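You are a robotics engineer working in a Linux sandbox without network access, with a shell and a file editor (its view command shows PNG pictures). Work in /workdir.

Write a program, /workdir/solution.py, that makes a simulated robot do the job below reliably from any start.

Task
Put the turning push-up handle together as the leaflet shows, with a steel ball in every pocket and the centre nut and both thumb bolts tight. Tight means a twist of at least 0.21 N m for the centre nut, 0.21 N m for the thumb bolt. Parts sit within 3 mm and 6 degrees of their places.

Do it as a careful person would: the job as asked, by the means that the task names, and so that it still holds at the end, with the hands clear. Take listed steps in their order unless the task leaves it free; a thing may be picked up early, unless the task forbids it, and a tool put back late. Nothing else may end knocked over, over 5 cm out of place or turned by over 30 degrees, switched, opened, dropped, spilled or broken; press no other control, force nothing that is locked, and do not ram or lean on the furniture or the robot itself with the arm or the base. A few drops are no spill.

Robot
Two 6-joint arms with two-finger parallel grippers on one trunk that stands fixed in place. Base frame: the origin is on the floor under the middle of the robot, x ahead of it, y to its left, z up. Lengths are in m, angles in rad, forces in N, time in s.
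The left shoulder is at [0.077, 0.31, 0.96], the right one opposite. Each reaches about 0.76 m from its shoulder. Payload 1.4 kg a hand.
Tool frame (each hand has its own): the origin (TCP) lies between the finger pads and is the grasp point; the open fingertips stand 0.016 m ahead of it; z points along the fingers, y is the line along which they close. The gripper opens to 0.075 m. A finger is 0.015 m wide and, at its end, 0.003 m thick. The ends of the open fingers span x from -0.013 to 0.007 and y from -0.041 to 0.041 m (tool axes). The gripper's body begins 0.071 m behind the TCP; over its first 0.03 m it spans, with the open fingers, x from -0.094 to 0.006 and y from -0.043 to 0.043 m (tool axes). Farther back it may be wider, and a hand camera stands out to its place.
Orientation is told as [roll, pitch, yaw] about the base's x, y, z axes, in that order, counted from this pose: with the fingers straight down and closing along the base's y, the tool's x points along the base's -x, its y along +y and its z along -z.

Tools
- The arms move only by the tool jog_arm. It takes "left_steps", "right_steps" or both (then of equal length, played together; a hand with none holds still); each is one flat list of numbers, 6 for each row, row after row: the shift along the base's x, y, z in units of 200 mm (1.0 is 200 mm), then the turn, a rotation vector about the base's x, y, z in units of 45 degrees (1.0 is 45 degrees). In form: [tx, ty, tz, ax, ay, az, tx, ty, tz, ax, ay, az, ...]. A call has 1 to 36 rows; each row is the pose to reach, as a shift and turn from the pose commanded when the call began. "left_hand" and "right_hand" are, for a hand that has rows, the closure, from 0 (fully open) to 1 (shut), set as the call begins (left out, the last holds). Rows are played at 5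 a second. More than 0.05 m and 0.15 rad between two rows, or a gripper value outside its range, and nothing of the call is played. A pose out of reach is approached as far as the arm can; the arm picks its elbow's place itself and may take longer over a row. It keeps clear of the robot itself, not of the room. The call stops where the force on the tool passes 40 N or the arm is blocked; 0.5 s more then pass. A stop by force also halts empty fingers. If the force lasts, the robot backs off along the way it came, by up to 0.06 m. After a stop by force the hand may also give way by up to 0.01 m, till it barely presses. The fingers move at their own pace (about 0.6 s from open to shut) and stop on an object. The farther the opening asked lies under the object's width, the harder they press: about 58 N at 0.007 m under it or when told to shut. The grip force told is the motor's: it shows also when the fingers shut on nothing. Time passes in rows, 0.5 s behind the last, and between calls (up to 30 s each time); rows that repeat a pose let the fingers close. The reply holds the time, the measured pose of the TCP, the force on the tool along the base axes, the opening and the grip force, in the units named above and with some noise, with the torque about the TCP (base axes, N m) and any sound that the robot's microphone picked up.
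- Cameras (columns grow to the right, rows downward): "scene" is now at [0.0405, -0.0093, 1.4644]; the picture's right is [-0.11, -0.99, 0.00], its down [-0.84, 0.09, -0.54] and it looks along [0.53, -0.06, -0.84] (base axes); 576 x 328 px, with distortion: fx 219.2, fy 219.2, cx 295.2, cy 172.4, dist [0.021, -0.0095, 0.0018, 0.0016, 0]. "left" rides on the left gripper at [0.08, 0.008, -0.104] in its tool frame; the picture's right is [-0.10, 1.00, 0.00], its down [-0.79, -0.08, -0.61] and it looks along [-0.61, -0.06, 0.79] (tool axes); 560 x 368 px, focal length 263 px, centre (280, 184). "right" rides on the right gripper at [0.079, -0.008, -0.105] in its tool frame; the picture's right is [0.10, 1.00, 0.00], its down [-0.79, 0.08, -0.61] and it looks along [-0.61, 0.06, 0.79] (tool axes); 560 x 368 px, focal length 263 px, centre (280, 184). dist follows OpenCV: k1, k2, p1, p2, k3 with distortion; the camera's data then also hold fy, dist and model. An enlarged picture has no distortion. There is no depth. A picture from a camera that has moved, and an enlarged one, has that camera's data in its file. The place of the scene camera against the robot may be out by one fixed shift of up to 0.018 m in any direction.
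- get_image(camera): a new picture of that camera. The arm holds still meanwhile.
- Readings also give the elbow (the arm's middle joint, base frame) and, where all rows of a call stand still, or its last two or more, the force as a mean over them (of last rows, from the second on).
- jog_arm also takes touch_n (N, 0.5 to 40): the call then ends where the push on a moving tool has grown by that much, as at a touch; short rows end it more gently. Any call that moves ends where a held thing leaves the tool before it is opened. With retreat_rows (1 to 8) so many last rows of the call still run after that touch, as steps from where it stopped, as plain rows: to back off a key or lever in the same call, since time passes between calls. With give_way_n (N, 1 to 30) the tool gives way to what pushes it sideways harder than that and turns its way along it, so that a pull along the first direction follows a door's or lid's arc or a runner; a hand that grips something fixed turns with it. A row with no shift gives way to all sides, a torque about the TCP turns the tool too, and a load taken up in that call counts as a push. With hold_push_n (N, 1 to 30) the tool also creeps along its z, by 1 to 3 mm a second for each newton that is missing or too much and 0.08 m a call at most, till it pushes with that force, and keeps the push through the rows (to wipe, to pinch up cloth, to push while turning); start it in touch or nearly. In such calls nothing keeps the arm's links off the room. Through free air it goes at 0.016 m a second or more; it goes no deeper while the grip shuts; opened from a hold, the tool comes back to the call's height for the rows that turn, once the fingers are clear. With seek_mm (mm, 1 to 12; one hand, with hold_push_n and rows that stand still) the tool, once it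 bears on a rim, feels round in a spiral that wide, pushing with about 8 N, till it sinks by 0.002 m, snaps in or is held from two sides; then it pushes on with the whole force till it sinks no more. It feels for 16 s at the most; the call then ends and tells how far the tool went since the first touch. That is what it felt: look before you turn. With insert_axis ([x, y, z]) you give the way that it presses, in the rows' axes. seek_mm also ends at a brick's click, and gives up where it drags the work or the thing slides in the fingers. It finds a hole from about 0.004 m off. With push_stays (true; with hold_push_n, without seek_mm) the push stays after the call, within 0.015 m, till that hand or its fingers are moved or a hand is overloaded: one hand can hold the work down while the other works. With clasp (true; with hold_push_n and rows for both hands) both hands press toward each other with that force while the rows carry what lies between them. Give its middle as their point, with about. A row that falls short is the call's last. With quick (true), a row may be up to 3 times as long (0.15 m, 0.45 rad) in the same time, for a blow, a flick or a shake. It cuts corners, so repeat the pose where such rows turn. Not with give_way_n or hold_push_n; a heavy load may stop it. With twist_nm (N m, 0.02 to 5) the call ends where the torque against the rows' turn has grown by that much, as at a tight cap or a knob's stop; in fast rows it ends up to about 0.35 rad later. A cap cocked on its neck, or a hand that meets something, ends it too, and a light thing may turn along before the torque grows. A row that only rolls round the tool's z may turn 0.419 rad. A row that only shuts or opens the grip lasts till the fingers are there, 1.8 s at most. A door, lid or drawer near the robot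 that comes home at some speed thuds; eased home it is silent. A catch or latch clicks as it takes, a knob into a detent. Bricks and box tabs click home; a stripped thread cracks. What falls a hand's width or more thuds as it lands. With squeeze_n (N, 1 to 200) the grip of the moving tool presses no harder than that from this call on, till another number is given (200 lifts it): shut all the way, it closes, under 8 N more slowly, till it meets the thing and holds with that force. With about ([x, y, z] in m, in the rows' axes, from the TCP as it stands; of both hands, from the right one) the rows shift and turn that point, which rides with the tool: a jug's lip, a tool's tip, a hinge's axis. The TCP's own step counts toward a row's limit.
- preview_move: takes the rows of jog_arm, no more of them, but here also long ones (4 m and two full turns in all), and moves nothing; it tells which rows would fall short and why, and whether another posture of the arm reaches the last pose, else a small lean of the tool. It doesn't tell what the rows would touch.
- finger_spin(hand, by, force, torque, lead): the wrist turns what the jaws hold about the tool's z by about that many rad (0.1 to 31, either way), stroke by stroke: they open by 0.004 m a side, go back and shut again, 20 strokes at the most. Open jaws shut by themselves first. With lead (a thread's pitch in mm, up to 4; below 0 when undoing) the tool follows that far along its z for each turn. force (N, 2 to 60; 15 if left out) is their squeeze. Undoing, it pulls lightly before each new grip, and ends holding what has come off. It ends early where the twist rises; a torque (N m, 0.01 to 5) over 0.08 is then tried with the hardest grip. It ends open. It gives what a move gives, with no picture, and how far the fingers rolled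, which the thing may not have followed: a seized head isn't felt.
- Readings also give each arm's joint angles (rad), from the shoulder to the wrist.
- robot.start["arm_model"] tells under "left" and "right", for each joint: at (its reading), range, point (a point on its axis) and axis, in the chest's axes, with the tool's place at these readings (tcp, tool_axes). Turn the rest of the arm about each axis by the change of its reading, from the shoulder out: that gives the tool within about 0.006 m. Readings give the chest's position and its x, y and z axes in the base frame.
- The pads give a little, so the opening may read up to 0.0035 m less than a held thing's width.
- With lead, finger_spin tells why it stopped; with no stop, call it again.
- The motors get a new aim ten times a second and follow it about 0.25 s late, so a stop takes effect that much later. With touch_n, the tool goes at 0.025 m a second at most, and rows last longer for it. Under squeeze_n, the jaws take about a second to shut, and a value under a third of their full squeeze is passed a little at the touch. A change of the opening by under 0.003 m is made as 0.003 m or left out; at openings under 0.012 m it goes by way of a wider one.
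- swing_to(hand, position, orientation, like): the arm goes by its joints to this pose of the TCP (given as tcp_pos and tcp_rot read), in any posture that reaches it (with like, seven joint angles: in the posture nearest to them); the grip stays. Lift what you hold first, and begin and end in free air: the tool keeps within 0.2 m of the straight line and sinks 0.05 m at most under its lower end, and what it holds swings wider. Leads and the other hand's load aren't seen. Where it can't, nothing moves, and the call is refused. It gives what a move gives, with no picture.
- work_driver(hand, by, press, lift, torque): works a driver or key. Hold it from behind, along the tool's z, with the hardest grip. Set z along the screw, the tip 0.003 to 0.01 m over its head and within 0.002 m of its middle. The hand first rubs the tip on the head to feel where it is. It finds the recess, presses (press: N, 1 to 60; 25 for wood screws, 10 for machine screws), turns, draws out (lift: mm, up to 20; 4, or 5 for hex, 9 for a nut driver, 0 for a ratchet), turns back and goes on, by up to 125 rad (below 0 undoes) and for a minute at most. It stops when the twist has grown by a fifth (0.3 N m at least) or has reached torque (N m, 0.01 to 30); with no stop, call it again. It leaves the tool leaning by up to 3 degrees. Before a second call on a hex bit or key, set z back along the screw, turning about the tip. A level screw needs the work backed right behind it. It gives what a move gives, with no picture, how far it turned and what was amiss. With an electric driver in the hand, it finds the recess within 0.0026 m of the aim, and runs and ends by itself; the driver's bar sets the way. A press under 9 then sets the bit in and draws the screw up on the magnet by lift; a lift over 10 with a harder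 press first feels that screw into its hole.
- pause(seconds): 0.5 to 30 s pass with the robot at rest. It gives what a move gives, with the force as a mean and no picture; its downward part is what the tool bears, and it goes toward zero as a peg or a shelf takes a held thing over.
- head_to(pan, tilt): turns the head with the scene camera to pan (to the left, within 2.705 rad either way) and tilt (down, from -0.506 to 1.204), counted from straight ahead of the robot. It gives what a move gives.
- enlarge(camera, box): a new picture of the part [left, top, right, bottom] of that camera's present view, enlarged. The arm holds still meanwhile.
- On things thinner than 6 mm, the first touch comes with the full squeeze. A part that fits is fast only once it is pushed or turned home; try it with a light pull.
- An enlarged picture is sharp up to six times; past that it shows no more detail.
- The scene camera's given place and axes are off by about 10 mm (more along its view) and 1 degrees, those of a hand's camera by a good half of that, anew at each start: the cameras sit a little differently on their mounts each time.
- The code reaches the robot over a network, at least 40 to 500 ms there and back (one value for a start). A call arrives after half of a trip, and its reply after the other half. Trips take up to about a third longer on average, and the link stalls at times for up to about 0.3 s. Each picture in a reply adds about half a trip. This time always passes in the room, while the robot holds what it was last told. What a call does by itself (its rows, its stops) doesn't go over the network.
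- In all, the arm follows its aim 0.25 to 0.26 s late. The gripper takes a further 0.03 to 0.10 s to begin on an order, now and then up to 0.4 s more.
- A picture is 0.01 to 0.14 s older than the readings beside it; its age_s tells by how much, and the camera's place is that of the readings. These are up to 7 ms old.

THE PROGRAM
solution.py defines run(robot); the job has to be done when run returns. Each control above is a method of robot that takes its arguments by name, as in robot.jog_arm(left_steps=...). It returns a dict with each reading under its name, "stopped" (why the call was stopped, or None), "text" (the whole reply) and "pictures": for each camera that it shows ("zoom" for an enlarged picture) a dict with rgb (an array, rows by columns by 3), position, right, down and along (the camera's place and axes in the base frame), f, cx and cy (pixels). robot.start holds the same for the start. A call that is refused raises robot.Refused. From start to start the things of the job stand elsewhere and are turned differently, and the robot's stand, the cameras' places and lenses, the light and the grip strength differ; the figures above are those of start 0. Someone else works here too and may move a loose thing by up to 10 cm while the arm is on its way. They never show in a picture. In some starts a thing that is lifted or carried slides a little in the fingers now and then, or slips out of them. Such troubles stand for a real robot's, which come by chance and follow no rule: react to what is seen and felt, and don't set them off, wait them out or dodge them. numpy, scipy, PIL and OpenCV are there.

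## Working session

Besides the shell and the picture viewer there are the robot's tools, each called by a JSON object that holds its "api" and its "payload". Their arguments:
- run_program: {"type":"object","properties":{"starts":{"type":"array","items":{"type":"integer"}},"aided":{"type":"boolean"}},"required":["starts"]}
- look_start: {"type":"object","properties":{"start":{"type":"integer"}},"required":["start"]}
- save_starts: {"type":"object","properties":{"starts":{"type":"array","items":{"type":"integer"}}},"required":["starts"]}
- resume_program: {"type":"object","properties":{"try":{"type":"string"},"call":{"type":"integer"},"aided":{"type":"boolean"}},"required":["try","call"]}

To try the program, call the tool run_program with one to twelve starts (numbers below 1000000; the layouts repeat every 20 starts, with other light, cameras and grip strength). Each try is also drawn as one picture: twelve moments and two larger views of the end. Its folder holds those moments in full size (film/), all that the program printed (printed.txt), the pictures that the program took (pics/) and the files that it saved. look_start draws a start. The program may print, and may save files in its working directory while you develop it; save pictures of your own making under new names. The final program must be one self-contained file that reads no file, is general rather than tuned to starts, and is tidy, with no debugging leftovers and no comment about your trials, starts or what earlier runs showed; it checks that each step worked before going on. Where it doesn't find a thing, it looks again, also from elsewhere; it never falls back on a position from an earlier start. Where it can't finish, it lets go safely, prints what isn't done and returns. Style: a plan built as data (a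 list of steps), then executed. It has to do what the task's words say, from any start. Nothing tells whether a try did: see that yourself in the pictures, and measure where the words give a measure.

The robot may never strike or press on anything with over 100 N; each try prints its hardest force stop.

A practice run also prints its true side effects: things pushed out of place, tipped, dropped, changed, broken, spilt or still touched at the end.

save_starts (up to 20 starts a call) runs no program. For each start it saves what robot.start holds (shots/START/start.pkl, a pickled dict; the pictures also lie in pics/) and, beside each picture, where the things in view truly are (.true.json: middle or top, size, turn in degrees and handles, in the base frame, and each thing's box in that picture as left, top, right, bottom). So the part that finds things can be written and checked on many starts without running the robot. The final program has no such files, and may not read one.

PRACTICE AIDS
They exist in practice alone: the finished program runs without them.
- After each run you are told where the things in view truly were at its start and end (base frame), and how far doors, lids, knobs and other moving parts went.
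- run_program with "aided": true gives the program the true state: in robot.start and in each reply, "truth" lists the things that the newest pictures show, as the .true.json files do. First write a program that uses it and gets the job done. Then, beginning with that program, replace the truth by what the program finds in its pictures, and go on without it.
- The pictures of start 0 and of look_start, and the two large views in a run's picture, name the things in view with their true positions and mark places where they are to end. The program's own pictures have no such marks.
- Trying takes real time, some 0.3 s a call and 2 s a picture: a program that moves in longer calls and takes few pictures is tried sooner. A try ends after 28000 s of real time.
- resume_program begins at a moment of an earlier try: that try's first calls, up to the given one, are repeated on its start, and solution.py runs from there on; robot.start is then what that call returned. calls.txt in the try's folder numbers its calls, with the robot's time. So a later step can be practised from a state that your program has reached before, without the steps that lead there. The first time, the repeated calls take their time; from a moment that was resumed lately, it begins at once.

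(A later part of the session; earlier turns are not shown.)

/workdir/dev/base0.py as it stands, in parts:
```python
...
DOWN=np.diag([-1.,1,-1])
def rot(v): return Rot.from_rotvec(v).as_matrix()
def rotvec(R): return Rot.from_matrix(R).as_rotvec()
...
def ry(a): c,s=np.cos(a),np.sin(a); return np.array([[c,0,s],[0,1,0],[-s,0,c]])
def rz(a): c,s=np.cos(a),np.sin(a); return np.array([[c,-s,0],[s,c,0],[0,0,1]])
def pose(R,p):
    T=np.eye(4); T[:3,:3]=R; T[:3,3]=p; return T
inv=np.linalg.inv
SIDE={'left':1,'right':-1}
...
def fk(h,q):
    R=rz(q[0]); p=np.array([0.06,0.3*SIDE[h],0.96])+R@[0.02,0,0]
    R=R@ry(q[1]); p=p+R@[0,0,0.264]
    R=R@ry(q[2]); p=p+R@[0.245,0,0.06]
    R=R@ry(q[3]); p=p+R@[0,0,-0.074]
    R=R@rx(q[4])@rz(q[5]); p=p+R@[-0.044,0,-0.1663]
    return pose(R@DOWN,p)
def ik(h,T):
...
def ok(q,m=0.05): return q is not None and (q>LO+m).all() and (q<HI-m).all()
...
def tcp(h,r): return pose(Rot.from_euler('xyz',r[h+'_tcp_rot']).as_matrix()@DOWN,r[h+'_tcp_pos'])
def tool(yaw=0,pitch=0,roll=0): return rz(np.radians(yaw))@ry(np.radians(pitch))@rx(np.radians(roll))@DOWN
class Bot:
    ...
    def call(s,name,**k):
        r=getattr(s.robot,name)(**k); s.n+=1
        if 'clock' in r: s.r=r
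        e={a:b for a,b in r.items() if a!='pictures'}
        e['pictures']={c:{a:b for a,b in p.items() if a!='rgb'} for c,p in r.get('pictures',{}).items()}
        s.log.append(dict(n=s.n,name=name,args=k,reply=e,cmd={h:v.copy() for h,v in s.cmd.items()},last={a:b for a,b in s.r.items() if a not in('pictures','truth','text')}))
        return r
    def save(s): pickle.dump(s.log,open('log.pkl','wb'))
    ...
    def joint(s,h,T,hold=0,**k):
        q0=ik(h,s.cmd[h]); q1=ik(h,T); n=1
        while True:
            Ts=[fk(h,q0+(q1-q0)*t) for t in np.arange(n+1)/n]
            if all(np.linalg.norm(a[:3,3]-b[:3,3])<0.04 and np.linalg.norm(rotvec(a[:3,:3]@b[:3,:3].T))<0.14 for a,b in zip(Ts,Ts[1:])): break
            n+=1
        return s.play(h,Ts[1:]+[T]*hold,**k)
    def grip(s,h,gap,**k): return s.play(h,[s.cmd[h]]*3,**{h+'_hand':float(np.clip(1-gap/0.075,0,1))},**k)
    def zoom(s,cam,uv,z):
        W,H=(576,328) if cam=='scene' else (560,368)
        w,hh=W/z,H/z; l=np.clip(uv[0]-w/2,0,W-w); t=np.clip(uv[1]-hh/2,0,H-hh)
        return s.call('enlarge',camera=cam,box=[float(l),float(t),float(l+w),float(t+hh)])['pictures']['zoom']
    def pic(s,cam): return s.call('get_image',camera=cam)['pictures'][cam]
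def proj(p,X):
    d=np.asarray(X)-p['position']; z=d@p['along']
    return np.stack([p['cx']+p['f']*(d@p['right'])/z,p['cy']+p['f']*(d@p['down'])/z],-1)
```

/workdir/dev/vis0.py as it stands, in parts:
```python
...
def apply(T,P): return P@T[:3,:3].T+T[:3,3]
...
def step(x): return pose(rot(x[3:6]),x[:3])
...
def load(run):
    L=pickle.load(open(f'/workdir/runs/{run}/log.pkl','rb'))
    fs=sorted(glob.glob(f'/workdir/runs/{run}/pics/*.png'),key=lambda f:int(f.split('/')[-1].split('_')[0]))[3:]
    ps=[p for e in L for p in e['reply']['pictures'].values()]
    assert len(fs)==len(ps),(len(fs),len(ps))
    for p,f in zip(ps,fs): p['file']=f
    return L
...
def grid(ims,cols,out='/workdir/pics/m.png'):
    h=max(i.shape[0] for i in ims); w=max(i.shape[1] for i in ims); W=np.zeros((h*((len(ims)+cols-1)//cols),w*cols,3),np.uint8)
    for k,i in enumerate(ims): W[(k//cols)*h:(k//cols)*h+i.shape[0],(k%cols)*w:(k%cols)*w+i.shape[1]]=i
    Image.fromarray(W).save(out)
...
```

```bash
cd /workdir/dev && cat > t5.py <<'EOF'
from vis0 import *
from scipy.optimize import least_squares
out=pickle.load(open('poses.pkl','rb'))
def mount(h):
    X=[inv(tcp(h,r['last']))@r['told'] for rows in out.values() for r in rows if r['h']==h]
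    return pose(Rot.from_matrix([x[:3,:3] for x in X]).mean().as_matrix(),np.median([x[:3,3] for x in X],0))
def jac(h,q):
    T=fk(h,q); J=[]
    for e in np.eye(6):
        U=fk(h,q+e*1e-6); J.append(np.r_[U[:3,3]-T[:3,3],rotvec(U[:3,:3]@T[:3,:3].T)]/1e-6)
    return np.array(J).T
if __name__=='__main__':
  for h in SIDE:
    M=mount(h); print(h,M[:3].T)
    for run,rows in out.items():
        R=[r for r in rows if r['h']==h and r['n']>20*(run=='004_start1')]
        Ts=[r['told']@inv(M) for r in R]; qs=[ik(h,T) for T in Ts]
        R,Ts,qs=zip(*[(r,T,q) for r,T,q in zip(R,Ts,qs) if q is not None])
        def res(x,mode):
            o=[]
            for r,T,q in zip(R,Ts,qs):
                if 'j' in mode: T=fk(h,q+x[12:18])
                if 'w' in mode: T=pose(rot(x[3:6])@T[:3,:3],T[:3,3]+x[:3])
                else: T=pose(T[:3,:3],T[:3,3]+x[:3])
                C=T@M@step(x[6:12]); E=C@inv(r['true']); c=r['To'][:3,3]
                o.append(np.r_[(apply(E,c)-c)*1000,np.degrees(rotvec(E[:3,:3]))*3])
            return np.r_[np.ravel(o),x*3]
        for mode in ('w','j','jw'):
            s=least_squares(res,np.zeros(18),args=(mode,),loss='soft_l1'); e=s.fun[:-18].reshape(-1,6)/[1,1,1,3,3,3]; x=s.x
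            print(run,mode,'rms',e.std(0).round(2),'p',(x[:3]*1e3).round(1),'w',np.degrees(x[3:6]).round(1),'mnt',(x[6:9]*1e3).round(1),np.degrees(x[9:12]).round(2),'j',np.degrees(x[12:]).round(1))
EOF
python3 t5.py
```

```text
left [[-0.0969  0.9953  0.0002]
 [-0.787  -0.0765 -0.6122]
 [-0.6093 -0.0595  0.7907]
 [ 0.0798  0.0071 -0.1049]]
004_start0 w rms [1.39 1.42 2.48 0.22 0.21 0.17] p [ 1.4  7.  -2.9] w [ 3.3  1.  -0.2] mnt [4.  2.6 2.6] [-0.47 -0.82  1.7 ] j [0. 0. 0. 0. 0. 0.]
004_start0 j rms [0.69 0.78 0.83 0.09 0.08 0.15] p [ 5.1 -8.1 -1.5] w [ 0. -0.  0.] mnt [ 2.6  6.8 -2.6] [-0.42 -0.64  1.49] j [ 0.5  0.5  0.3  2.1  1.8 -1.6]
004_start0 jw rms [0.67 0.74 0.76 0.08 0.07 0.11] p [ 7.4 -5.9 -1.9] w [ 0.5 -0.4  0. ] mnt [ 2.9  6.9 -2.7] [-0.44 -0.69  1.51] j [ 0.3  0.5  0.2  2.2  1.2 -1.2]
004_start1 w rms [0.46 0.7  1.1  0.18 0.12 0.11] p [-0.5  0.1 -5.7] w [-0.4 -0.9  0.3] mnt [ 2.3  1.1 -3.8] [-0.03 -0.13  0.  ] j [0. 0. 0. 0. 0. 0.]
004_start1 j rms [0.64 0.59 0.56 0.09 0.11 0.12] p [-4.1  1.6  1.3] w [ 0.  0. -0.] mnt [ 1.7 -1.2 -0.8] [-0.01 -0.02 -0.08] j [ 0.1 -0.1  1.  -1.9  0.1  0. ]
004_start1 jw rms [0.44 0.55 0.5  0.09 0.09 0.11] p [-1.3  6.2  0.7] w [ 0.4 -0.3  0.5] mnt [ 1.5 -1.1 -0.8] [-0.    0.03 -0.25] j [-0.4 -0.1  0.8 -1.8 -0.3 -0. ]
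004_start10 w rms [1.09 1.51 2.19 0.14 0.23 0.31] p [ 2.1  7.  -1.1] w [ 3.6 -0.2 -1.1] mnt [-2.  -7.8 -1.5] [-0.09  1.86 -2.53] j [0. 0. 0. 0. 0. 0.]
004_start10 j rms [0.68 0.72 0.75 0.09 0.11 0.14] p [ 6.1 -3.3 -0.3] w [-0. -0.  0.] mnt [ 1.6 -5.  -5.3] [-0.02  0.45 -0.7 ] j [-0.2  0.1  0.9  1.   2.7  0.8]
004_start10 jw rms [0.61 0.7  0.6  0.08 0.08 0.11] p [ 9.4  0.8 -0.5] w [ 0.6 -0.4  0.2] mnt [-0.3 -5.1 -5.2] [-0.05  0.98 -1.45] j [-0.6  0.1  0.8  1.1  2.1  0.3]
right [[ 0.0979  0.9952  0.0001]
 [-0.7869  0.0775 -0.6122]
 [-0.6092  0.0599  0.7907]
 [ 0.079  -0.0079 -0.104 ]]
004_start0 w rms [1.44 1.23 2.38 0.47 0.11 0.25] p [ 0.2  6.3 -8. ] w [-0.5 -2.5  0.4] mnt [-9.3 10.   1.5] [-0.14  0.61 -0.48] j [0. 0. 0. 0. 0. 0.]
004_start0 j rms [0.51 0.71 0.3  0.09 0.08 0.11] p [-10.7  -0.3   1.5] w [-0. -0.  0.] mnt [-8.5  5.3  8.2] [ 0.08  0.44 -0.25] j [ 0.7  0.6 -0.2 -2.5 -1.7  0.5]
004_start0 jw rms [0.53 0.64 0.33 0.07 0.06 0.11] p [-8.8 -3.2  1.5] w [-0.3  0.  -0.3] mnt [-5.9  5.1  8.6] [ 0.09 -0.39  0.9 ] j [ 1.1  0.4  0.1 -2.7 -1.6  1.8]
004_start1 w rms [0.78 0.88 1.92 0.31 0.26 0.12] p [-2.2  2.4 -5.2] w [ 1.1 -1.8 -0.6] mnt [  4.9   0.  -17.2] [ 0.5  -1.55  1.45] j [0. 0. 0. 0. 0. 0.]
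004_start1 j rms [0.7  0.71 0.58 0.25 0.16 0.13] p [-12.6   1.3   4.5] w [ 0. -0.  0.] mnt [  2.   -4.5 -12.1] [ 0.43 -0.91  0.61] j [-0.6  0.1  0.9 -3.  -0.1 -1.1]
004_start1 jw rms [0.7  0.64 0.53 0.25 0.16 0.12] p [-9.9 -1.1  4.5] w [-0.1 -0.4 -0.3] mnt [ -5.4  -4.3 -12.7] [ 0.41  1.03 -1.86] j [-0.3  0.2  0.8 -2.8  0.1 -4.3]
004_start10 w rms [1.2  1.26 1.21 0.21 0.11 0.12] p [-0.2 -5.6  1.2] w [-0.8  1.6 -0. ] mnt [ 3.3 -6.4  6.5] [-0.07 -0.8   0.55] j [0. 0. 0. 0. 0. 0.]
004_start10 j rms [0.49 0.62 0.48 0.12 0.09 0.12] p [ 6.4 -0.1  1.4] w [ 0. -0. -0.] mnt [ 2.6 -3.4  3. ] [-0.15 -0.46  0.07] j [-0.3  0.1  0.8  1.   0.3 -0.4]
004_start10 jw rms [0.5  0.58 0.45 0.12 0.09 0.11] p [ 8.  -2.3  0.9] w [-0.1 -0.1 -0.3] mnt [ 0.5 -3.4  2.9] [-0.14  0.18 -0.72] j [ 0.1  0.1  0.7  1.   0.4 -1.5]
```

```bash
cd /workdir/dev && cat > t6.py <<'EOF'
from t5 import *
cal={}
for h in SIDE:
    M=mount(h)
    for run,rows in out.items():
        R=[r for r in rows if r['h']==h and r['n']>20*(run=='004_start1')]
        Ts=[r['told']@inv(M) for r in R]; qs=[ik(h,T) for T in Ts]
        R,Ts,qs=zip(*[(r,T,q) for r,T,q in zip(R,Ts,qs) if q is not None])
        def res(x):
            o=[]
            for r,T,q in zip(R,Ts,qs):
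                T=fk(h,q+x[9:15]); T[:3,3]+=x[:3]
                C=T@M@step(x[3:9]); E=C@inv(r['true']); c=r['To'][:3,3]
                o.append(np.r_[(apply(E,c)-c)*1000,np.degrees(rotvec(E[:3,:3]))*3])
            return np.r_[np.ravel(o),x*30]
        x=least_squares(res,np.zeros(15),loss='soft_l1').x
        cal[int(run.split('start')[1]),h]=dict(p0=x[:3],M0=M,M=M@step(x[3:9]),dq=x[9:])
        print(run,h,x[:3]*1e3,(M@step(x[3:9]))[:3,3]*1e3,np.degrees(x[6:]))
pickle.dump(cal,open('cal.pkl','wb'))
EOF
python3 t6.py; cd ..; cat > solution.py <<'EOF'
import sys; sys.path.insert(0,'/workdir/dev')
from vis0 import *
def run(robot):
    b=Bot(robot); rng=np.random.default_rng(2)
    T={t['name']:np.array(t['centre']) for t in robot.start['truth']}
    s=10 if abs(T['handle base'][1]+0.025)<0.002 else 0
    cal=pickle.load(open('/workdir/dev/cal.pkl','rb'))
    def cam(h):
        c=cal[s,h]; X=fk(h,ik(h,tcp(h,b.r))+c['dq']); X[:3,3]+=c['p0']; return X@c['M']
    def px(h,P): Q=apply(inv(cam(h)),P); return Q[:2]/Q[2]*263.1+[280,184]
    park={h:pose(tool(),[0.25,0.40*SIDE[h],1.0]) for h in SIDE}
    for h in SIDE: b.joint(h,park[h])
    if s==10:
        todo=[('left','bronze bush',[0.494,0.101,0.753],.045),('right','centre nut',[0.332,-0.107,0.748],.05),('left','upright',[0.344,0.285,0.77],.08),('left','steel ball',[0.391,0.312,0.748],.03),('right','turning disc',[0.377,-0.262,0.753],.16),('right','thumb bolt',[0.552,-0.341,0.749],.11),('right','grip bar',[0.653,-0.262,0.756],.15)]
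    else:
        todo=[('left','centre nut',[0.546,0.215,0.748],.05),('left','upright',[0.359,0.226,0.77],.08),('right','thumb bolt',[0.535,-0.245,0.749],.11),('right','turning disc',[0.393,-0.304,0.753],.16),('left','tray',[0.43,0.15,0.75],.14),('right','rest',[0.59,-0.23,0.75],.16),('right','block',[0.55,-0.39,0.76],.16)]
    for h,name,P,size in todo:
        P=np.array(P); n=0
        for tries in range(20000):
            R=tool(rng.uniform(-130,130),0,0); R=rot(np.r_[rng.uniform(-.6,.6,2),0])@R
            view=R@[-0.4,0,0.92]
            if view[2]>-0.5: continue
            dist=rng.uniform(0.18,0.28); c=P-view*dist
            X=pose(R,c-R@[0.08,0,-0.105]); q=ik(h,X)
            if not ok(q,0.1) or q[2]<-1.2 or X[2,3]<0.83 or X[0,3]<0.25 or abs(q[4])>0.7: continue
            lim=0.55 if h=='left' else 0.68
            if (X@[-0.1,0,-0.08,1])[0]>lim or c[0]>lim-.02 or max(c[1],(X@[-0.1,0,-0.08,1])[1])>0.46: continue
            q0=ik(h,b.cmd[h])
            if min(fk(h,q0+(q-q0)*t)[2,3] for t in np.linspace(0,1,10))<0.825: continue
            b.joint(h,X,hold=3); b.zoom(h,px(h,P),float(np.clip(368/(size*263/dist),1,6))); b.log[-1]['tag']=(name,P); n+=1
            if n==7: break
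        b.joint(h,park[h])
    for h in SIDE:
        b.joint(h,pose(tool(),[0.35,0.3*SIDE[h],0.9]))
        for g in (0.075,0.04,0.02,0.0):
            b.grip(h,g); b.pic(h); b.zoom(h,(290 if h=='right' else 270,170),2.4); b.log[-1]['tag']=('fingers',g)
            if g<0.03: b.zoom(h,(290 if h=='right' else 270,155),6); b.log[-1]['tag']=('tips',g)
        b.grip(h,0.075); b.joint(h,park[h])
    b.call('head_to',pan=-0.2,tilt=0.7)
    for R in (tool(),tool(90),tool(-60),tool(0,-80),tool(0,-80)@rz(1.57),tool(0,-80)@rz(-1.57)):
        X=pose(R,[0.36,-0.1,1.1] if R[2,2]<-0.9 else [0.45,-0.12,1.15])
        if not ok(ik('right',X)): print('no'); continue
        b.joint('right',X,hold=2); p=b.pic('scene'); b.zoom('scene',proj(p,apply(X,np.array([0,0,-0.07]))),2.2); b.log[-1]['tag']=('gripper',0)
    b.save()
EOF
```

```text
004_start0 left [ 5.2412 -7.9301 -1.3399] [  75.7494    9.0817 -111.1147] [-0.4163 -0.582   1.4105  0.5105  0.5518  0.2754  2.0621  1.7645 -1.6627]
004_start1 left [-4.1011  1.5385  1.0024] [  81.        8.9525 -104.8886] [-0.0063 -0.0191 -0.0755  0.1218 -0.1077  0.9648 -1.8406  0.0967  0.0354]
004_start10 left [ 5.9382 -3.4107 -0.2141] [  86.7869    9.4175 -106.0497] [-0.0159  0.4395 -0.683  -0.15    0.163   0.851   0.9877  2.7077  0.8248]
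004_start0 right [-10.6686  -0.2439   1.3079] [  69.002   -15.4591 -100.7923] [ 0.0775  0.4419 -0.2499  0.7065  0.5695 -0.2077 -2.4587 -1.736   0.5355]
004_start1 right [-12.5934   1.2537   4.1605] [  90.1344   -7.0645 -110.8839] [ 0.4317 -0.8857  0.5822 -0.6071  0.0924  0.8672 -2.9524 -0.0897 -1.085 ]
004_start10 right [ 6.3845 -0.0769  1.4352] [ 80.1087  -5.3428 -99.5586] [-0.1447 -0.4615  0.0711 -0.2574  0.1125  0.7604  0.952   0.2848 -0.3551]
```

{"api": "run_program", "payload": {"starts": [0,10], "aided": true}}

```text
start 0: the program ran to its end; ended at 255 s after 151 calls; force stops 0; side effects: none; picture: runs/005_start0/film.png
truly, at the start (base frame, m): handle base middle [0.496, -0.056, 0.767], turned -178.0 degrees; steel ball middle [0.523, 0.119, 0.748], turned -114.0 degrees; steel ball middle [0.511, 0.298, 0.748], turned -3.0 degrees; steel ball middle [0.358, 0.175, 0.748], turned 97.0 degrees; steel ball middle [0.592, 0.349, 0.748], turned -9.0 degrees; steel ball middle [0.381, -0.101, 0.748], turned -12.0 degrees; bronze bush middle [0.564, 0.273, 0.753], turned -140.0 degrees; turning disc middle [0.393, -0.304, 0.753], turned -101.0 degrees; grip bar middle [0.69, -0.342, 0.756], turned 179.0 degrees; upright middle [0.359, 0.226, 0.77], turned -38.0 degrees; upright middle [0.372, 0.315, 0.77], turned -49.0 degrees; centre nut middle [0.546, 0.215, 0.748], turned 9.0 degrees; thumb bolt middle [0.535, -0.245, 0.749], turned -174.0 degrees; thumb bolt middle [0.703, -0.183, 0.749], turned 167.0 degrees; pencil middle [0.42, 0.7, 0.964], turned -100.0 degrees; top accessory chest drawer middle [0.465, 0.82, 0.863], slid to 0.0 (shut 0.0, open 0.375)
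truly, at the end (base frame, m): handle base middle [0.496, -0.056, 0.767], turned -178.0 degrees; steel ball middle [0.523, 0.119, 0.748], turned -114.0 degrees; steel ball middle [0.358, 0.175, 0.748], turned 97.0 degrees; steel ball middle [0.573, 0.126, 0.748], turned -56.0 degrees; bronze bush middle [0.564, 0.273, 0.753], turned -140.0 degrees; turning disc middle [0.393, -0.304, 0.753], turned -101.0 degrees; grip bar middle [0.69, -0.342, 0.756], turned 179.0 degrees; upright middle [0.359, 0.226, 0.77], turned -38.0 degrees; upright middle [0.372, 0.315, 0.77], turned -49.0 degrees; centre nut middle [0.546, 0.215, 0.748], turned 9.0 degrees; thumb bolt middle [0.703, -0.183, 0.749], turned 167.0 degrees
truly, parts that move: top accessory chest drawer slides from 0 (shut) to 375 (open) mm: 0 at the start, 0 to 0 on the way, 0 at the end
no
no
no

start 10: the program ran to its end; ended at 263 s after 151 calls; force stops 0; side effects: none; picture: runs/005_start10/film.png
truly, at the start (base frame, m): handle base middle [0.48, -0.025, 0.767], turned -90.0 degrees; steel ball middle [0.29, 0.172, 0.748], turned 173.0 degrees; steel ball middle [0.336, 0.04, 0.748], turned 17.0 degrees; steel ball middle [0.391, 0.312, 0.748], turned 170.0 degrees; steel ball middle [0.477, 0.204, 0.748], turned -116.0 degrees; steel ball middle [0.346, 0.172, 0.756], turned -14.0 degrees; steel ball middle [0.305, -0.012, 0.748], turned 50.0 degrees; bronze bush middle [0.494, 0.101, 0.753], turned -49.0 degrees; turning disc middle [0.377, -0.262, 0.753], turned 4.0 degrees; grip bar middle [0.653, -0.262, 0.756], turned 82.0 degrees; upright middle [0.344, 0.285, 0.77], turned -175.0 degrees; upright middle [0.48, 0.252, 0.77], turned 96.0 degrees; centre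 nut middle [0.332, -0.107, 0.748], turned 3.0 degrees; thumb bolt middle [0.607, -0.155, 0.749], turned 20.0 degrees; thumb bolt middle [0.552, -0.341, 0.749], turned -86.0 degrees; leaflet middle [0.654, 0.115, 0.882], turned -90.0 degrees
truly, at the end (base frame, m): handle base middle [0.48, -0.025, 0.767], turned -90.0 degrees; steel ball middle [0.29, 0.172, 0.748], turned 173.0 degrees; steel ball middle [0.336, 0.04, 0.748], turned 17.0 degrees; steel ball middle [0.391, 0.312, 0.748], turned 170.0 degrees; steel ball middle [0.477, 0.204, 0.748], turned -116.0 degrees; steel ball middle [0.346, 0.172, 0.756], turned -14.0 degrees; steel ball middle [0.305, -0.012, 0.748], turned 50.0 degrees; bronze bush middle [0.494, 0.101, 0.753], turned -49.0 degrees; turning disc middle [0.377, -0.262, 0.753], turned 4.0 degrees; grip bar middle [0.653, -0.262, 0.756], turned 82.0 degrees; upright middle [0.344, 0.285, 0.77], turned -175.0 degrees; upright middle [0.48, 0.252, 0.77], turned 96.0 degrees; centre nut middle [0.332, -0.107, 0.748], turned 3.0 degrees; thumb bolt middle [0.607, -0.155, 0.749], turned 20.0 degrees; leaflet middle [0.654, 0.115, 0.882], turned -90.0 degrees
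no
no
no
```

```bash
cd /workdir/dev && cat > show.py <<'EOF'
from vis0 import *
import sys
def tagged(run,name): return [e for e in load(run) if e.get('tag',('',))[0]==name]
if __name__=='__main__':
    ims=[]
    for a in sys.argv[1:]:
        run,name,idx=a.split(':'); E=tagged(run,name)
        ims+=[view(E[int(i)]).rgb for i in idx.split(',')]
    grid(ims,3)
EOF
python3 show.py "005_start10:bronze bush:0,1" "005_start10:centre nut:0,1,2" "005_start0:centre nut:3" "005_start10:upright:0,1" "005_start10:steel ball:0" "005_start10:turning disc:0,1,2"; cp ../pics/m.png ../pics/m2.png;  python3 show.py "005_start10:thumb bolt:0,1,2" "005_start0:thumb bolt:0,1,2" "005_start10:grip bar:0,1,2" "005_start0:tray:0" "005_start0:rest:0" "005_start0:block:0"
```

```text
(no output)
```

View /workdir/pics/m2.png

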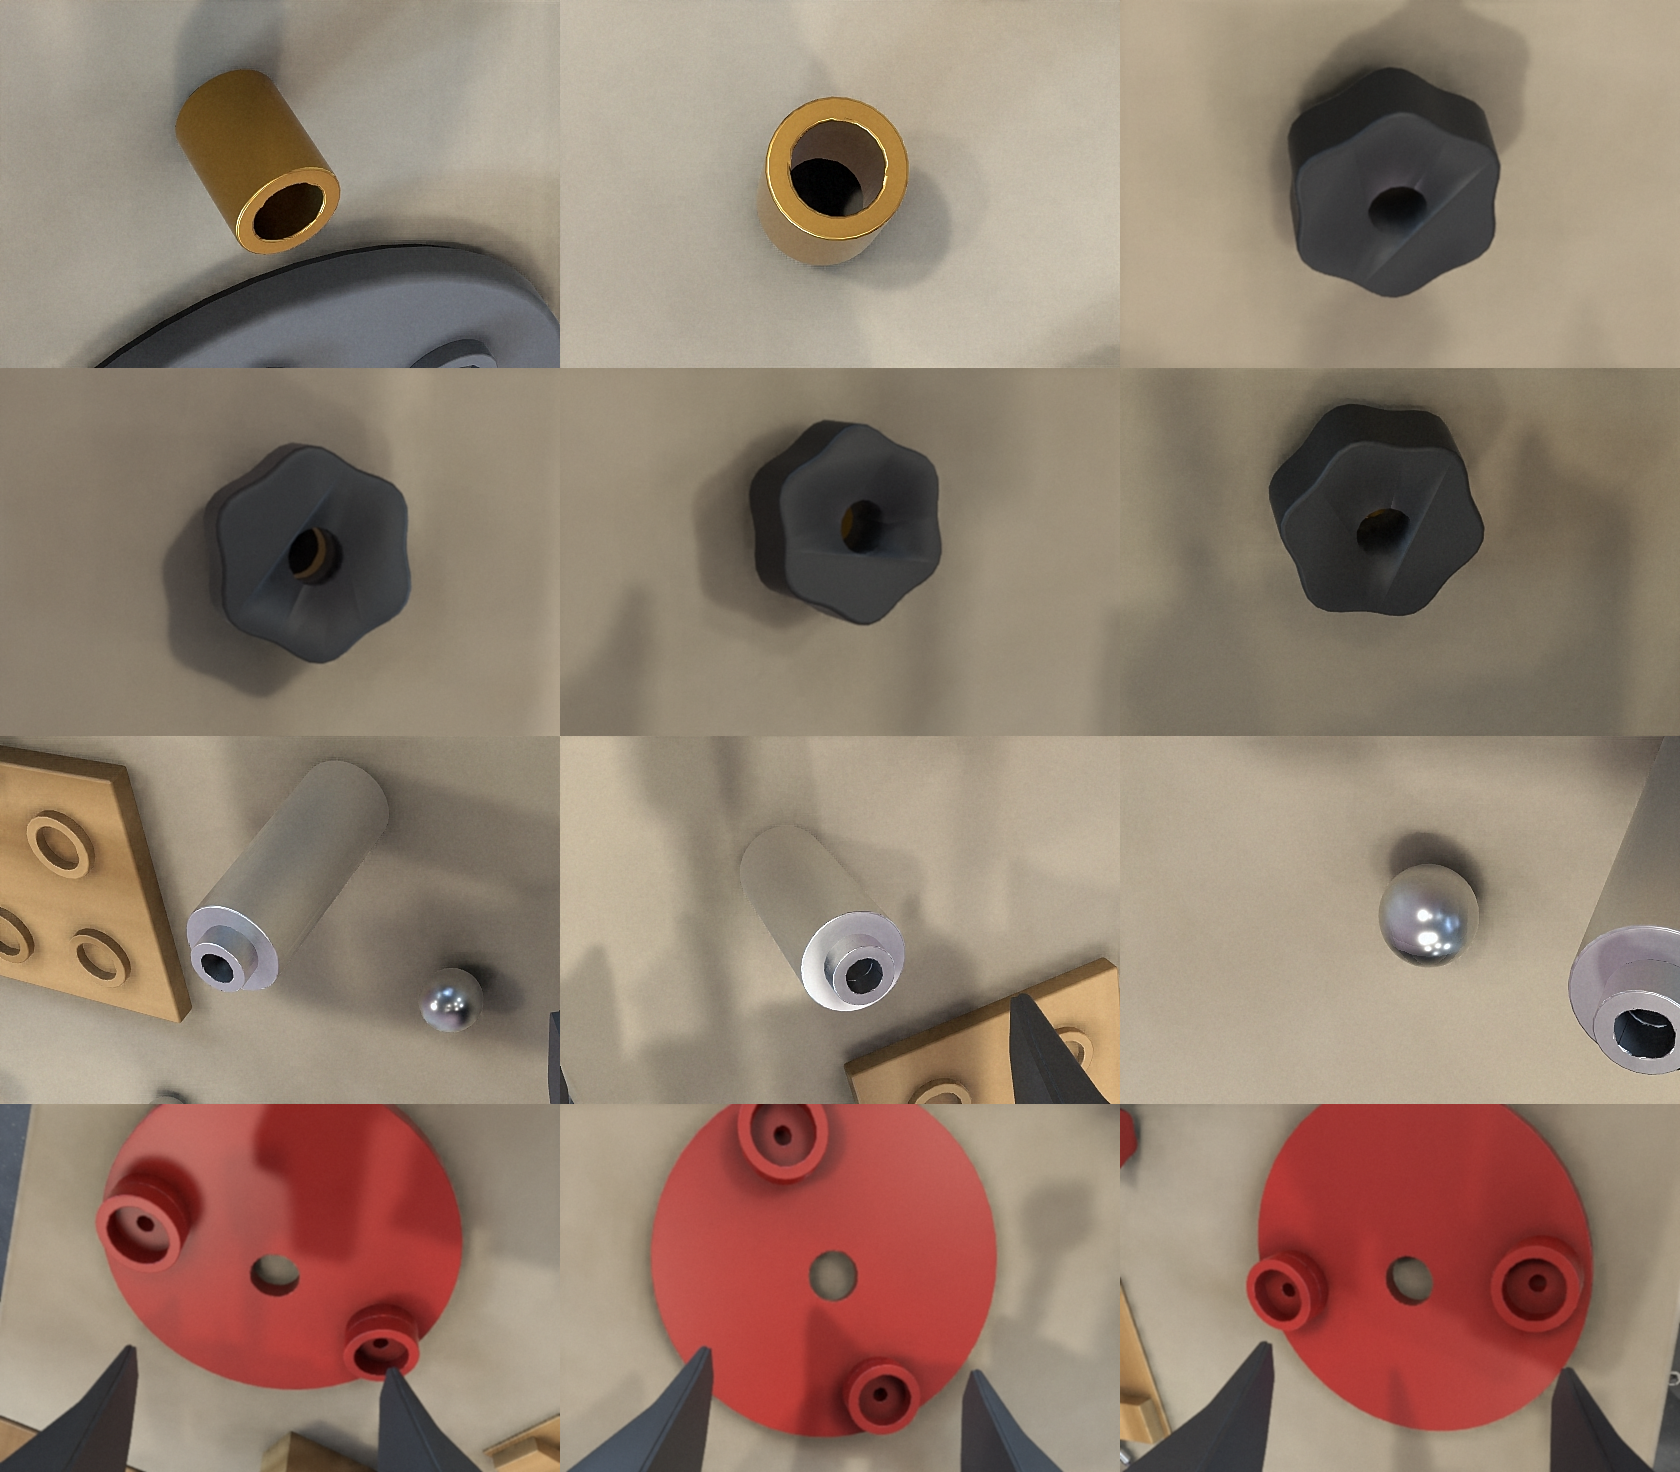

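View /workdir/pics/m.png

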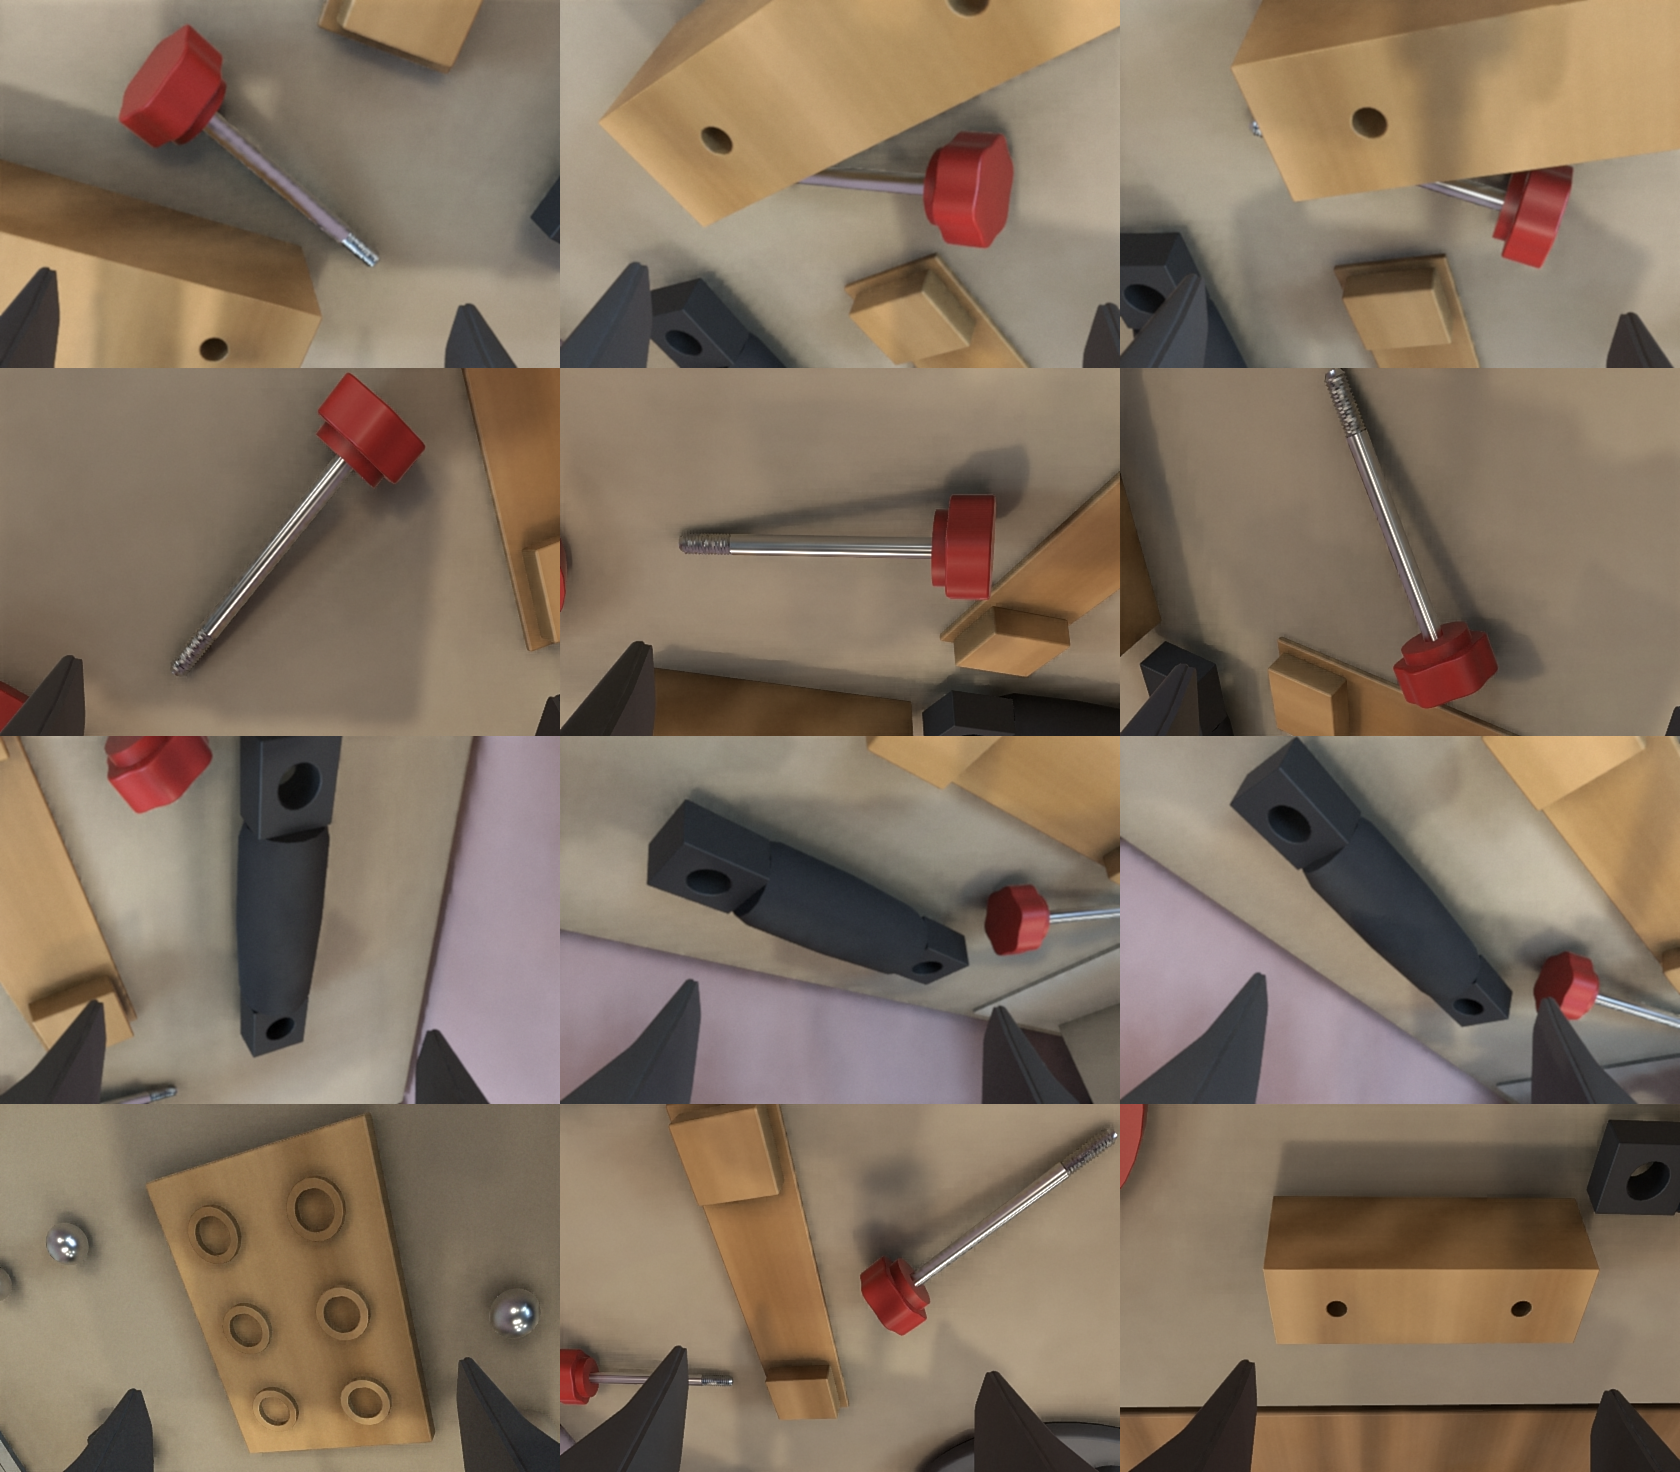

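```bash
cd /workdir/dev && python3 show.py "005_start10:fingers:0,2,3" "005_start0:fingers:4,6,7" "005_start10:tips:0,1"  "005_start0:tips:2" "005_start10:gripper:0,1,2"
```

```text
(no output)
```

View /workdir/pics/m.png

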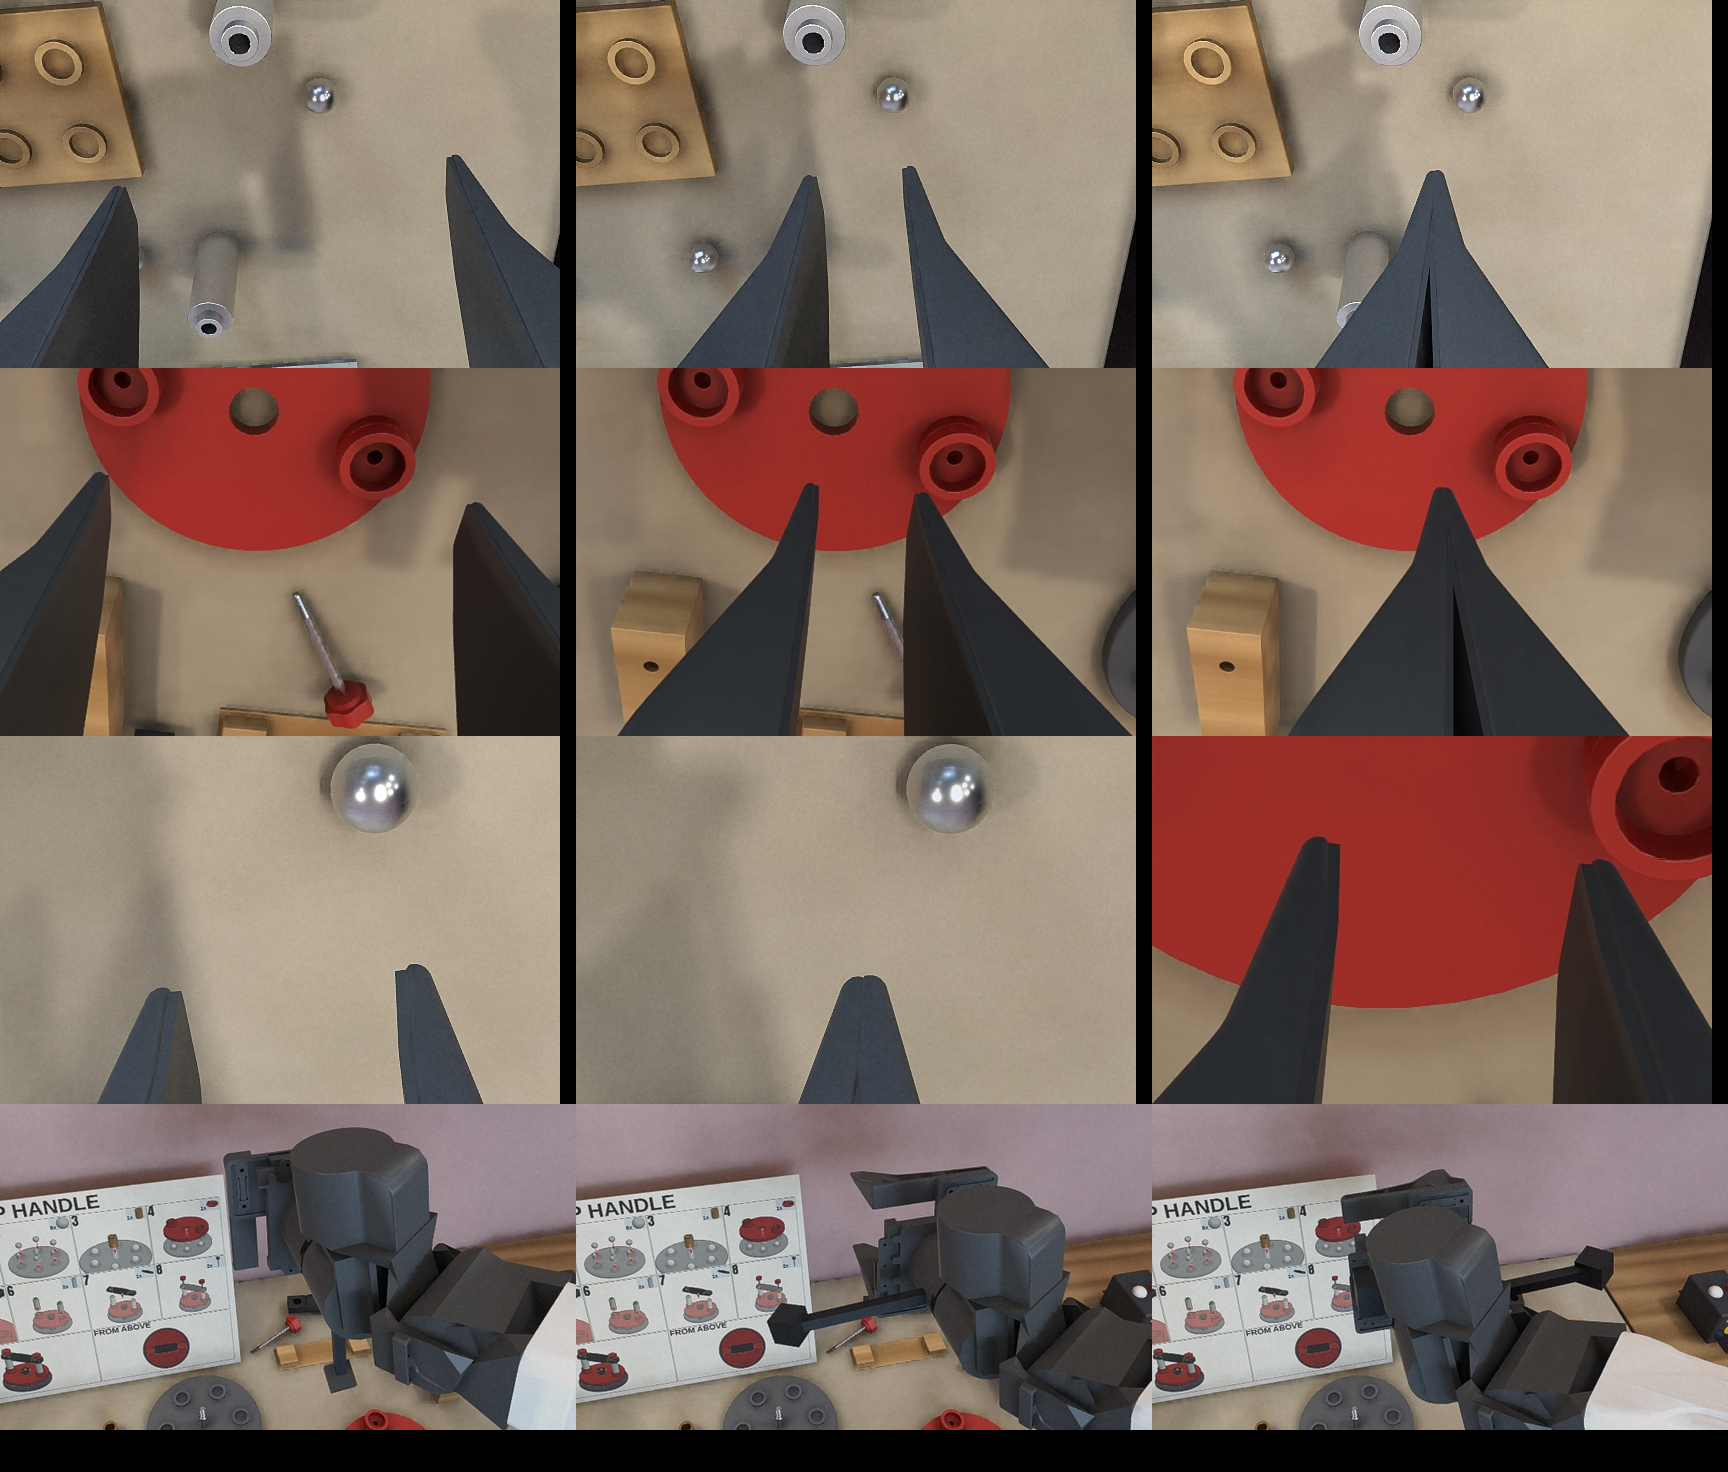

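```bash
cd /workdir && cat > solution.py <<'EOF'
import sys; sys.path.insert(0,'/workdir/dev')
from vis0 import *
def run(robot):
    b=Bot(robot); s=10
    cal=pickle.load(open('/workdir/dev/cal.pkl','rb'))
    def cam(h):
        c=cal[s,h]; X=fk(h,ik(h,tcp(h,b.r))+c['dq']); X[:3,3]+=c['p0']; return X@c['M']
    def px(h,P): Q=apply(inv(cam(h)),P); return Q[:2]/Q[2]*263.1+[280,184]
    park={h:pose(tool(),[0.25,0.40*SIDE[h],1.0]) for h in SIDE}
    for h in SIDE: b.joint(h,park[h])
    L=pose(rz(np.radians(-90))@ry(np.radians(-55))@DOWN,[0.40,0.08,0.90]); print(ik('left',L))
    b.joint('left',pose(L[:3,:3],L[:3,3]+[0,0,.08])); b.joint('left',L,hold=2)
    for yaw in (0,45,90,135,-45):
      for g in (0.075,0.0):
        X=pose(tool(yaw),[0.40,-0.10,0.88]); print(yaw,ok(ik('right',X)))
        if not ok(ik('right',X)): continue
        b.joint('right',X,hold=3,right_hand=1-g/0.075); b.pic('right'); b.log[-1]['tag']=('own',g)
        b.pic('left'); b.log[-1]['tag']=('g0',g)
        b.zoom('left',px('left',X[:3,3]+[0,0,.04]),2.3); b.log[-1]['tag']=('g1',g)
        b.zoom('left',px('left',X[:3,3]),5); b.log[-1]['tag']=('g2',g)
    b.save()
EOF
```

```text
(no output)
```

{"api": "run_program", "payload": {"starts": [10], "aided": true}}

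```text
start 10: the program ran to its end; ended at 49 s after 54 calls; force stops 0; side effects: none; picture: runs/006_start10/film.png
truly, at the start (base frame, m): handle base middle [0.48, -0.025, 0.767], turned -90.0 degrees; steel ball middle [0.29, 0.172, 0.748], turned 173.0 degrees; steel ball middle [0.336, 0.04, 0.748], turned 17.0 degrees; steel ball middle [0.391, 0.312, 0.748], turned 170.0 degrees; steel ball middle [0.477, 0.204, 0.748], turned -116.0 degrees; steel ball middle [0.346, 0.172, 0.756], turned -14.0 degrees; steel ball middle [0.305, -0.012, 0.748], turned 50.0 degrees; bronze bush middle [0.494, 0.101, 0.753], turned -49.0 degrees; turning disc middle [0.377, -0.262, 0.753], turned 4.0 degrees; grip bar middle [0.653, -0.262, 0.756], turned 82.0 degrees; upright middle [0.344, 0.285, 0.77], turned -175.0 degrees; upright middle [0.48, 0.252, 0.77], turned 96.0 degrees; centre nut middle [0.332, -0.107, 0.748], turned 3.0 degrees; thumb bolt middle [0.607, -0.155, 0.749], turned 20.0 degrees; thumb bolt middle [0.552, -0.341, 0.749], turned -86.0 degrees; leaflet middle [0.654, 0.115, 0.882], turned -90.0 degrees
truly, at the end (base frame, m): handle base middle [0.48, -0.025, 0.767], turned -90.0 degrees; steel ball middle [0.29, 0.172, 0.748], turned 173.0 degrees; steel ball middle [0.336, 0.04, 0.748], turned 17.0 degrees; steel ball middle [0.391, 0.312, 0.748], turned 170.0 degrees; steel ball middle [0.346, 0.172, 0.756], turned -14.0 degrees; steel ball middle [0.305, -0.012, 0.748], turned 50.0 degrees; bronze bush middle [0.494, 0.101, 0.753], turned -49.0 degrees; turning disc middle [0.377, -0.262, 0.753], turned 4.0 degrees; grip bar middle [0.653, -0.262, 0.756], turned 82.0 degrees; upright middle [0.344, 0.285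, 0.77], turned -175.0 degrees; upright middle [0.48, 0.252, 0.77], turned 96.0 degrees; centre nut middle [0.332, -0.107, 0.748], turned 3.0 degrees; thumb bolt middle [0.607, -0.155, 0.749], turned 20.0 degrees; thumb bolt middle [0.552, -0.341, 0.749], turned -86.0 degrees; leaflet middle [0.654, 0.115, 0.882], turned -90.0 degrees
[-0.3103  0.3134  0.3863 -1.1109 -0.8947 -1.0611]
0 True
0 True
45 True
45 True
90 True
90 True
135 True
135 True
-45 True
-45 True
```

```bash
cd /workdir/dev && python3 show.py "006_start10:g0:0,2,4" "006_start10:g1:0,1,4" "006_start10:g2:0,1,5"
```

```text
(no output)
```

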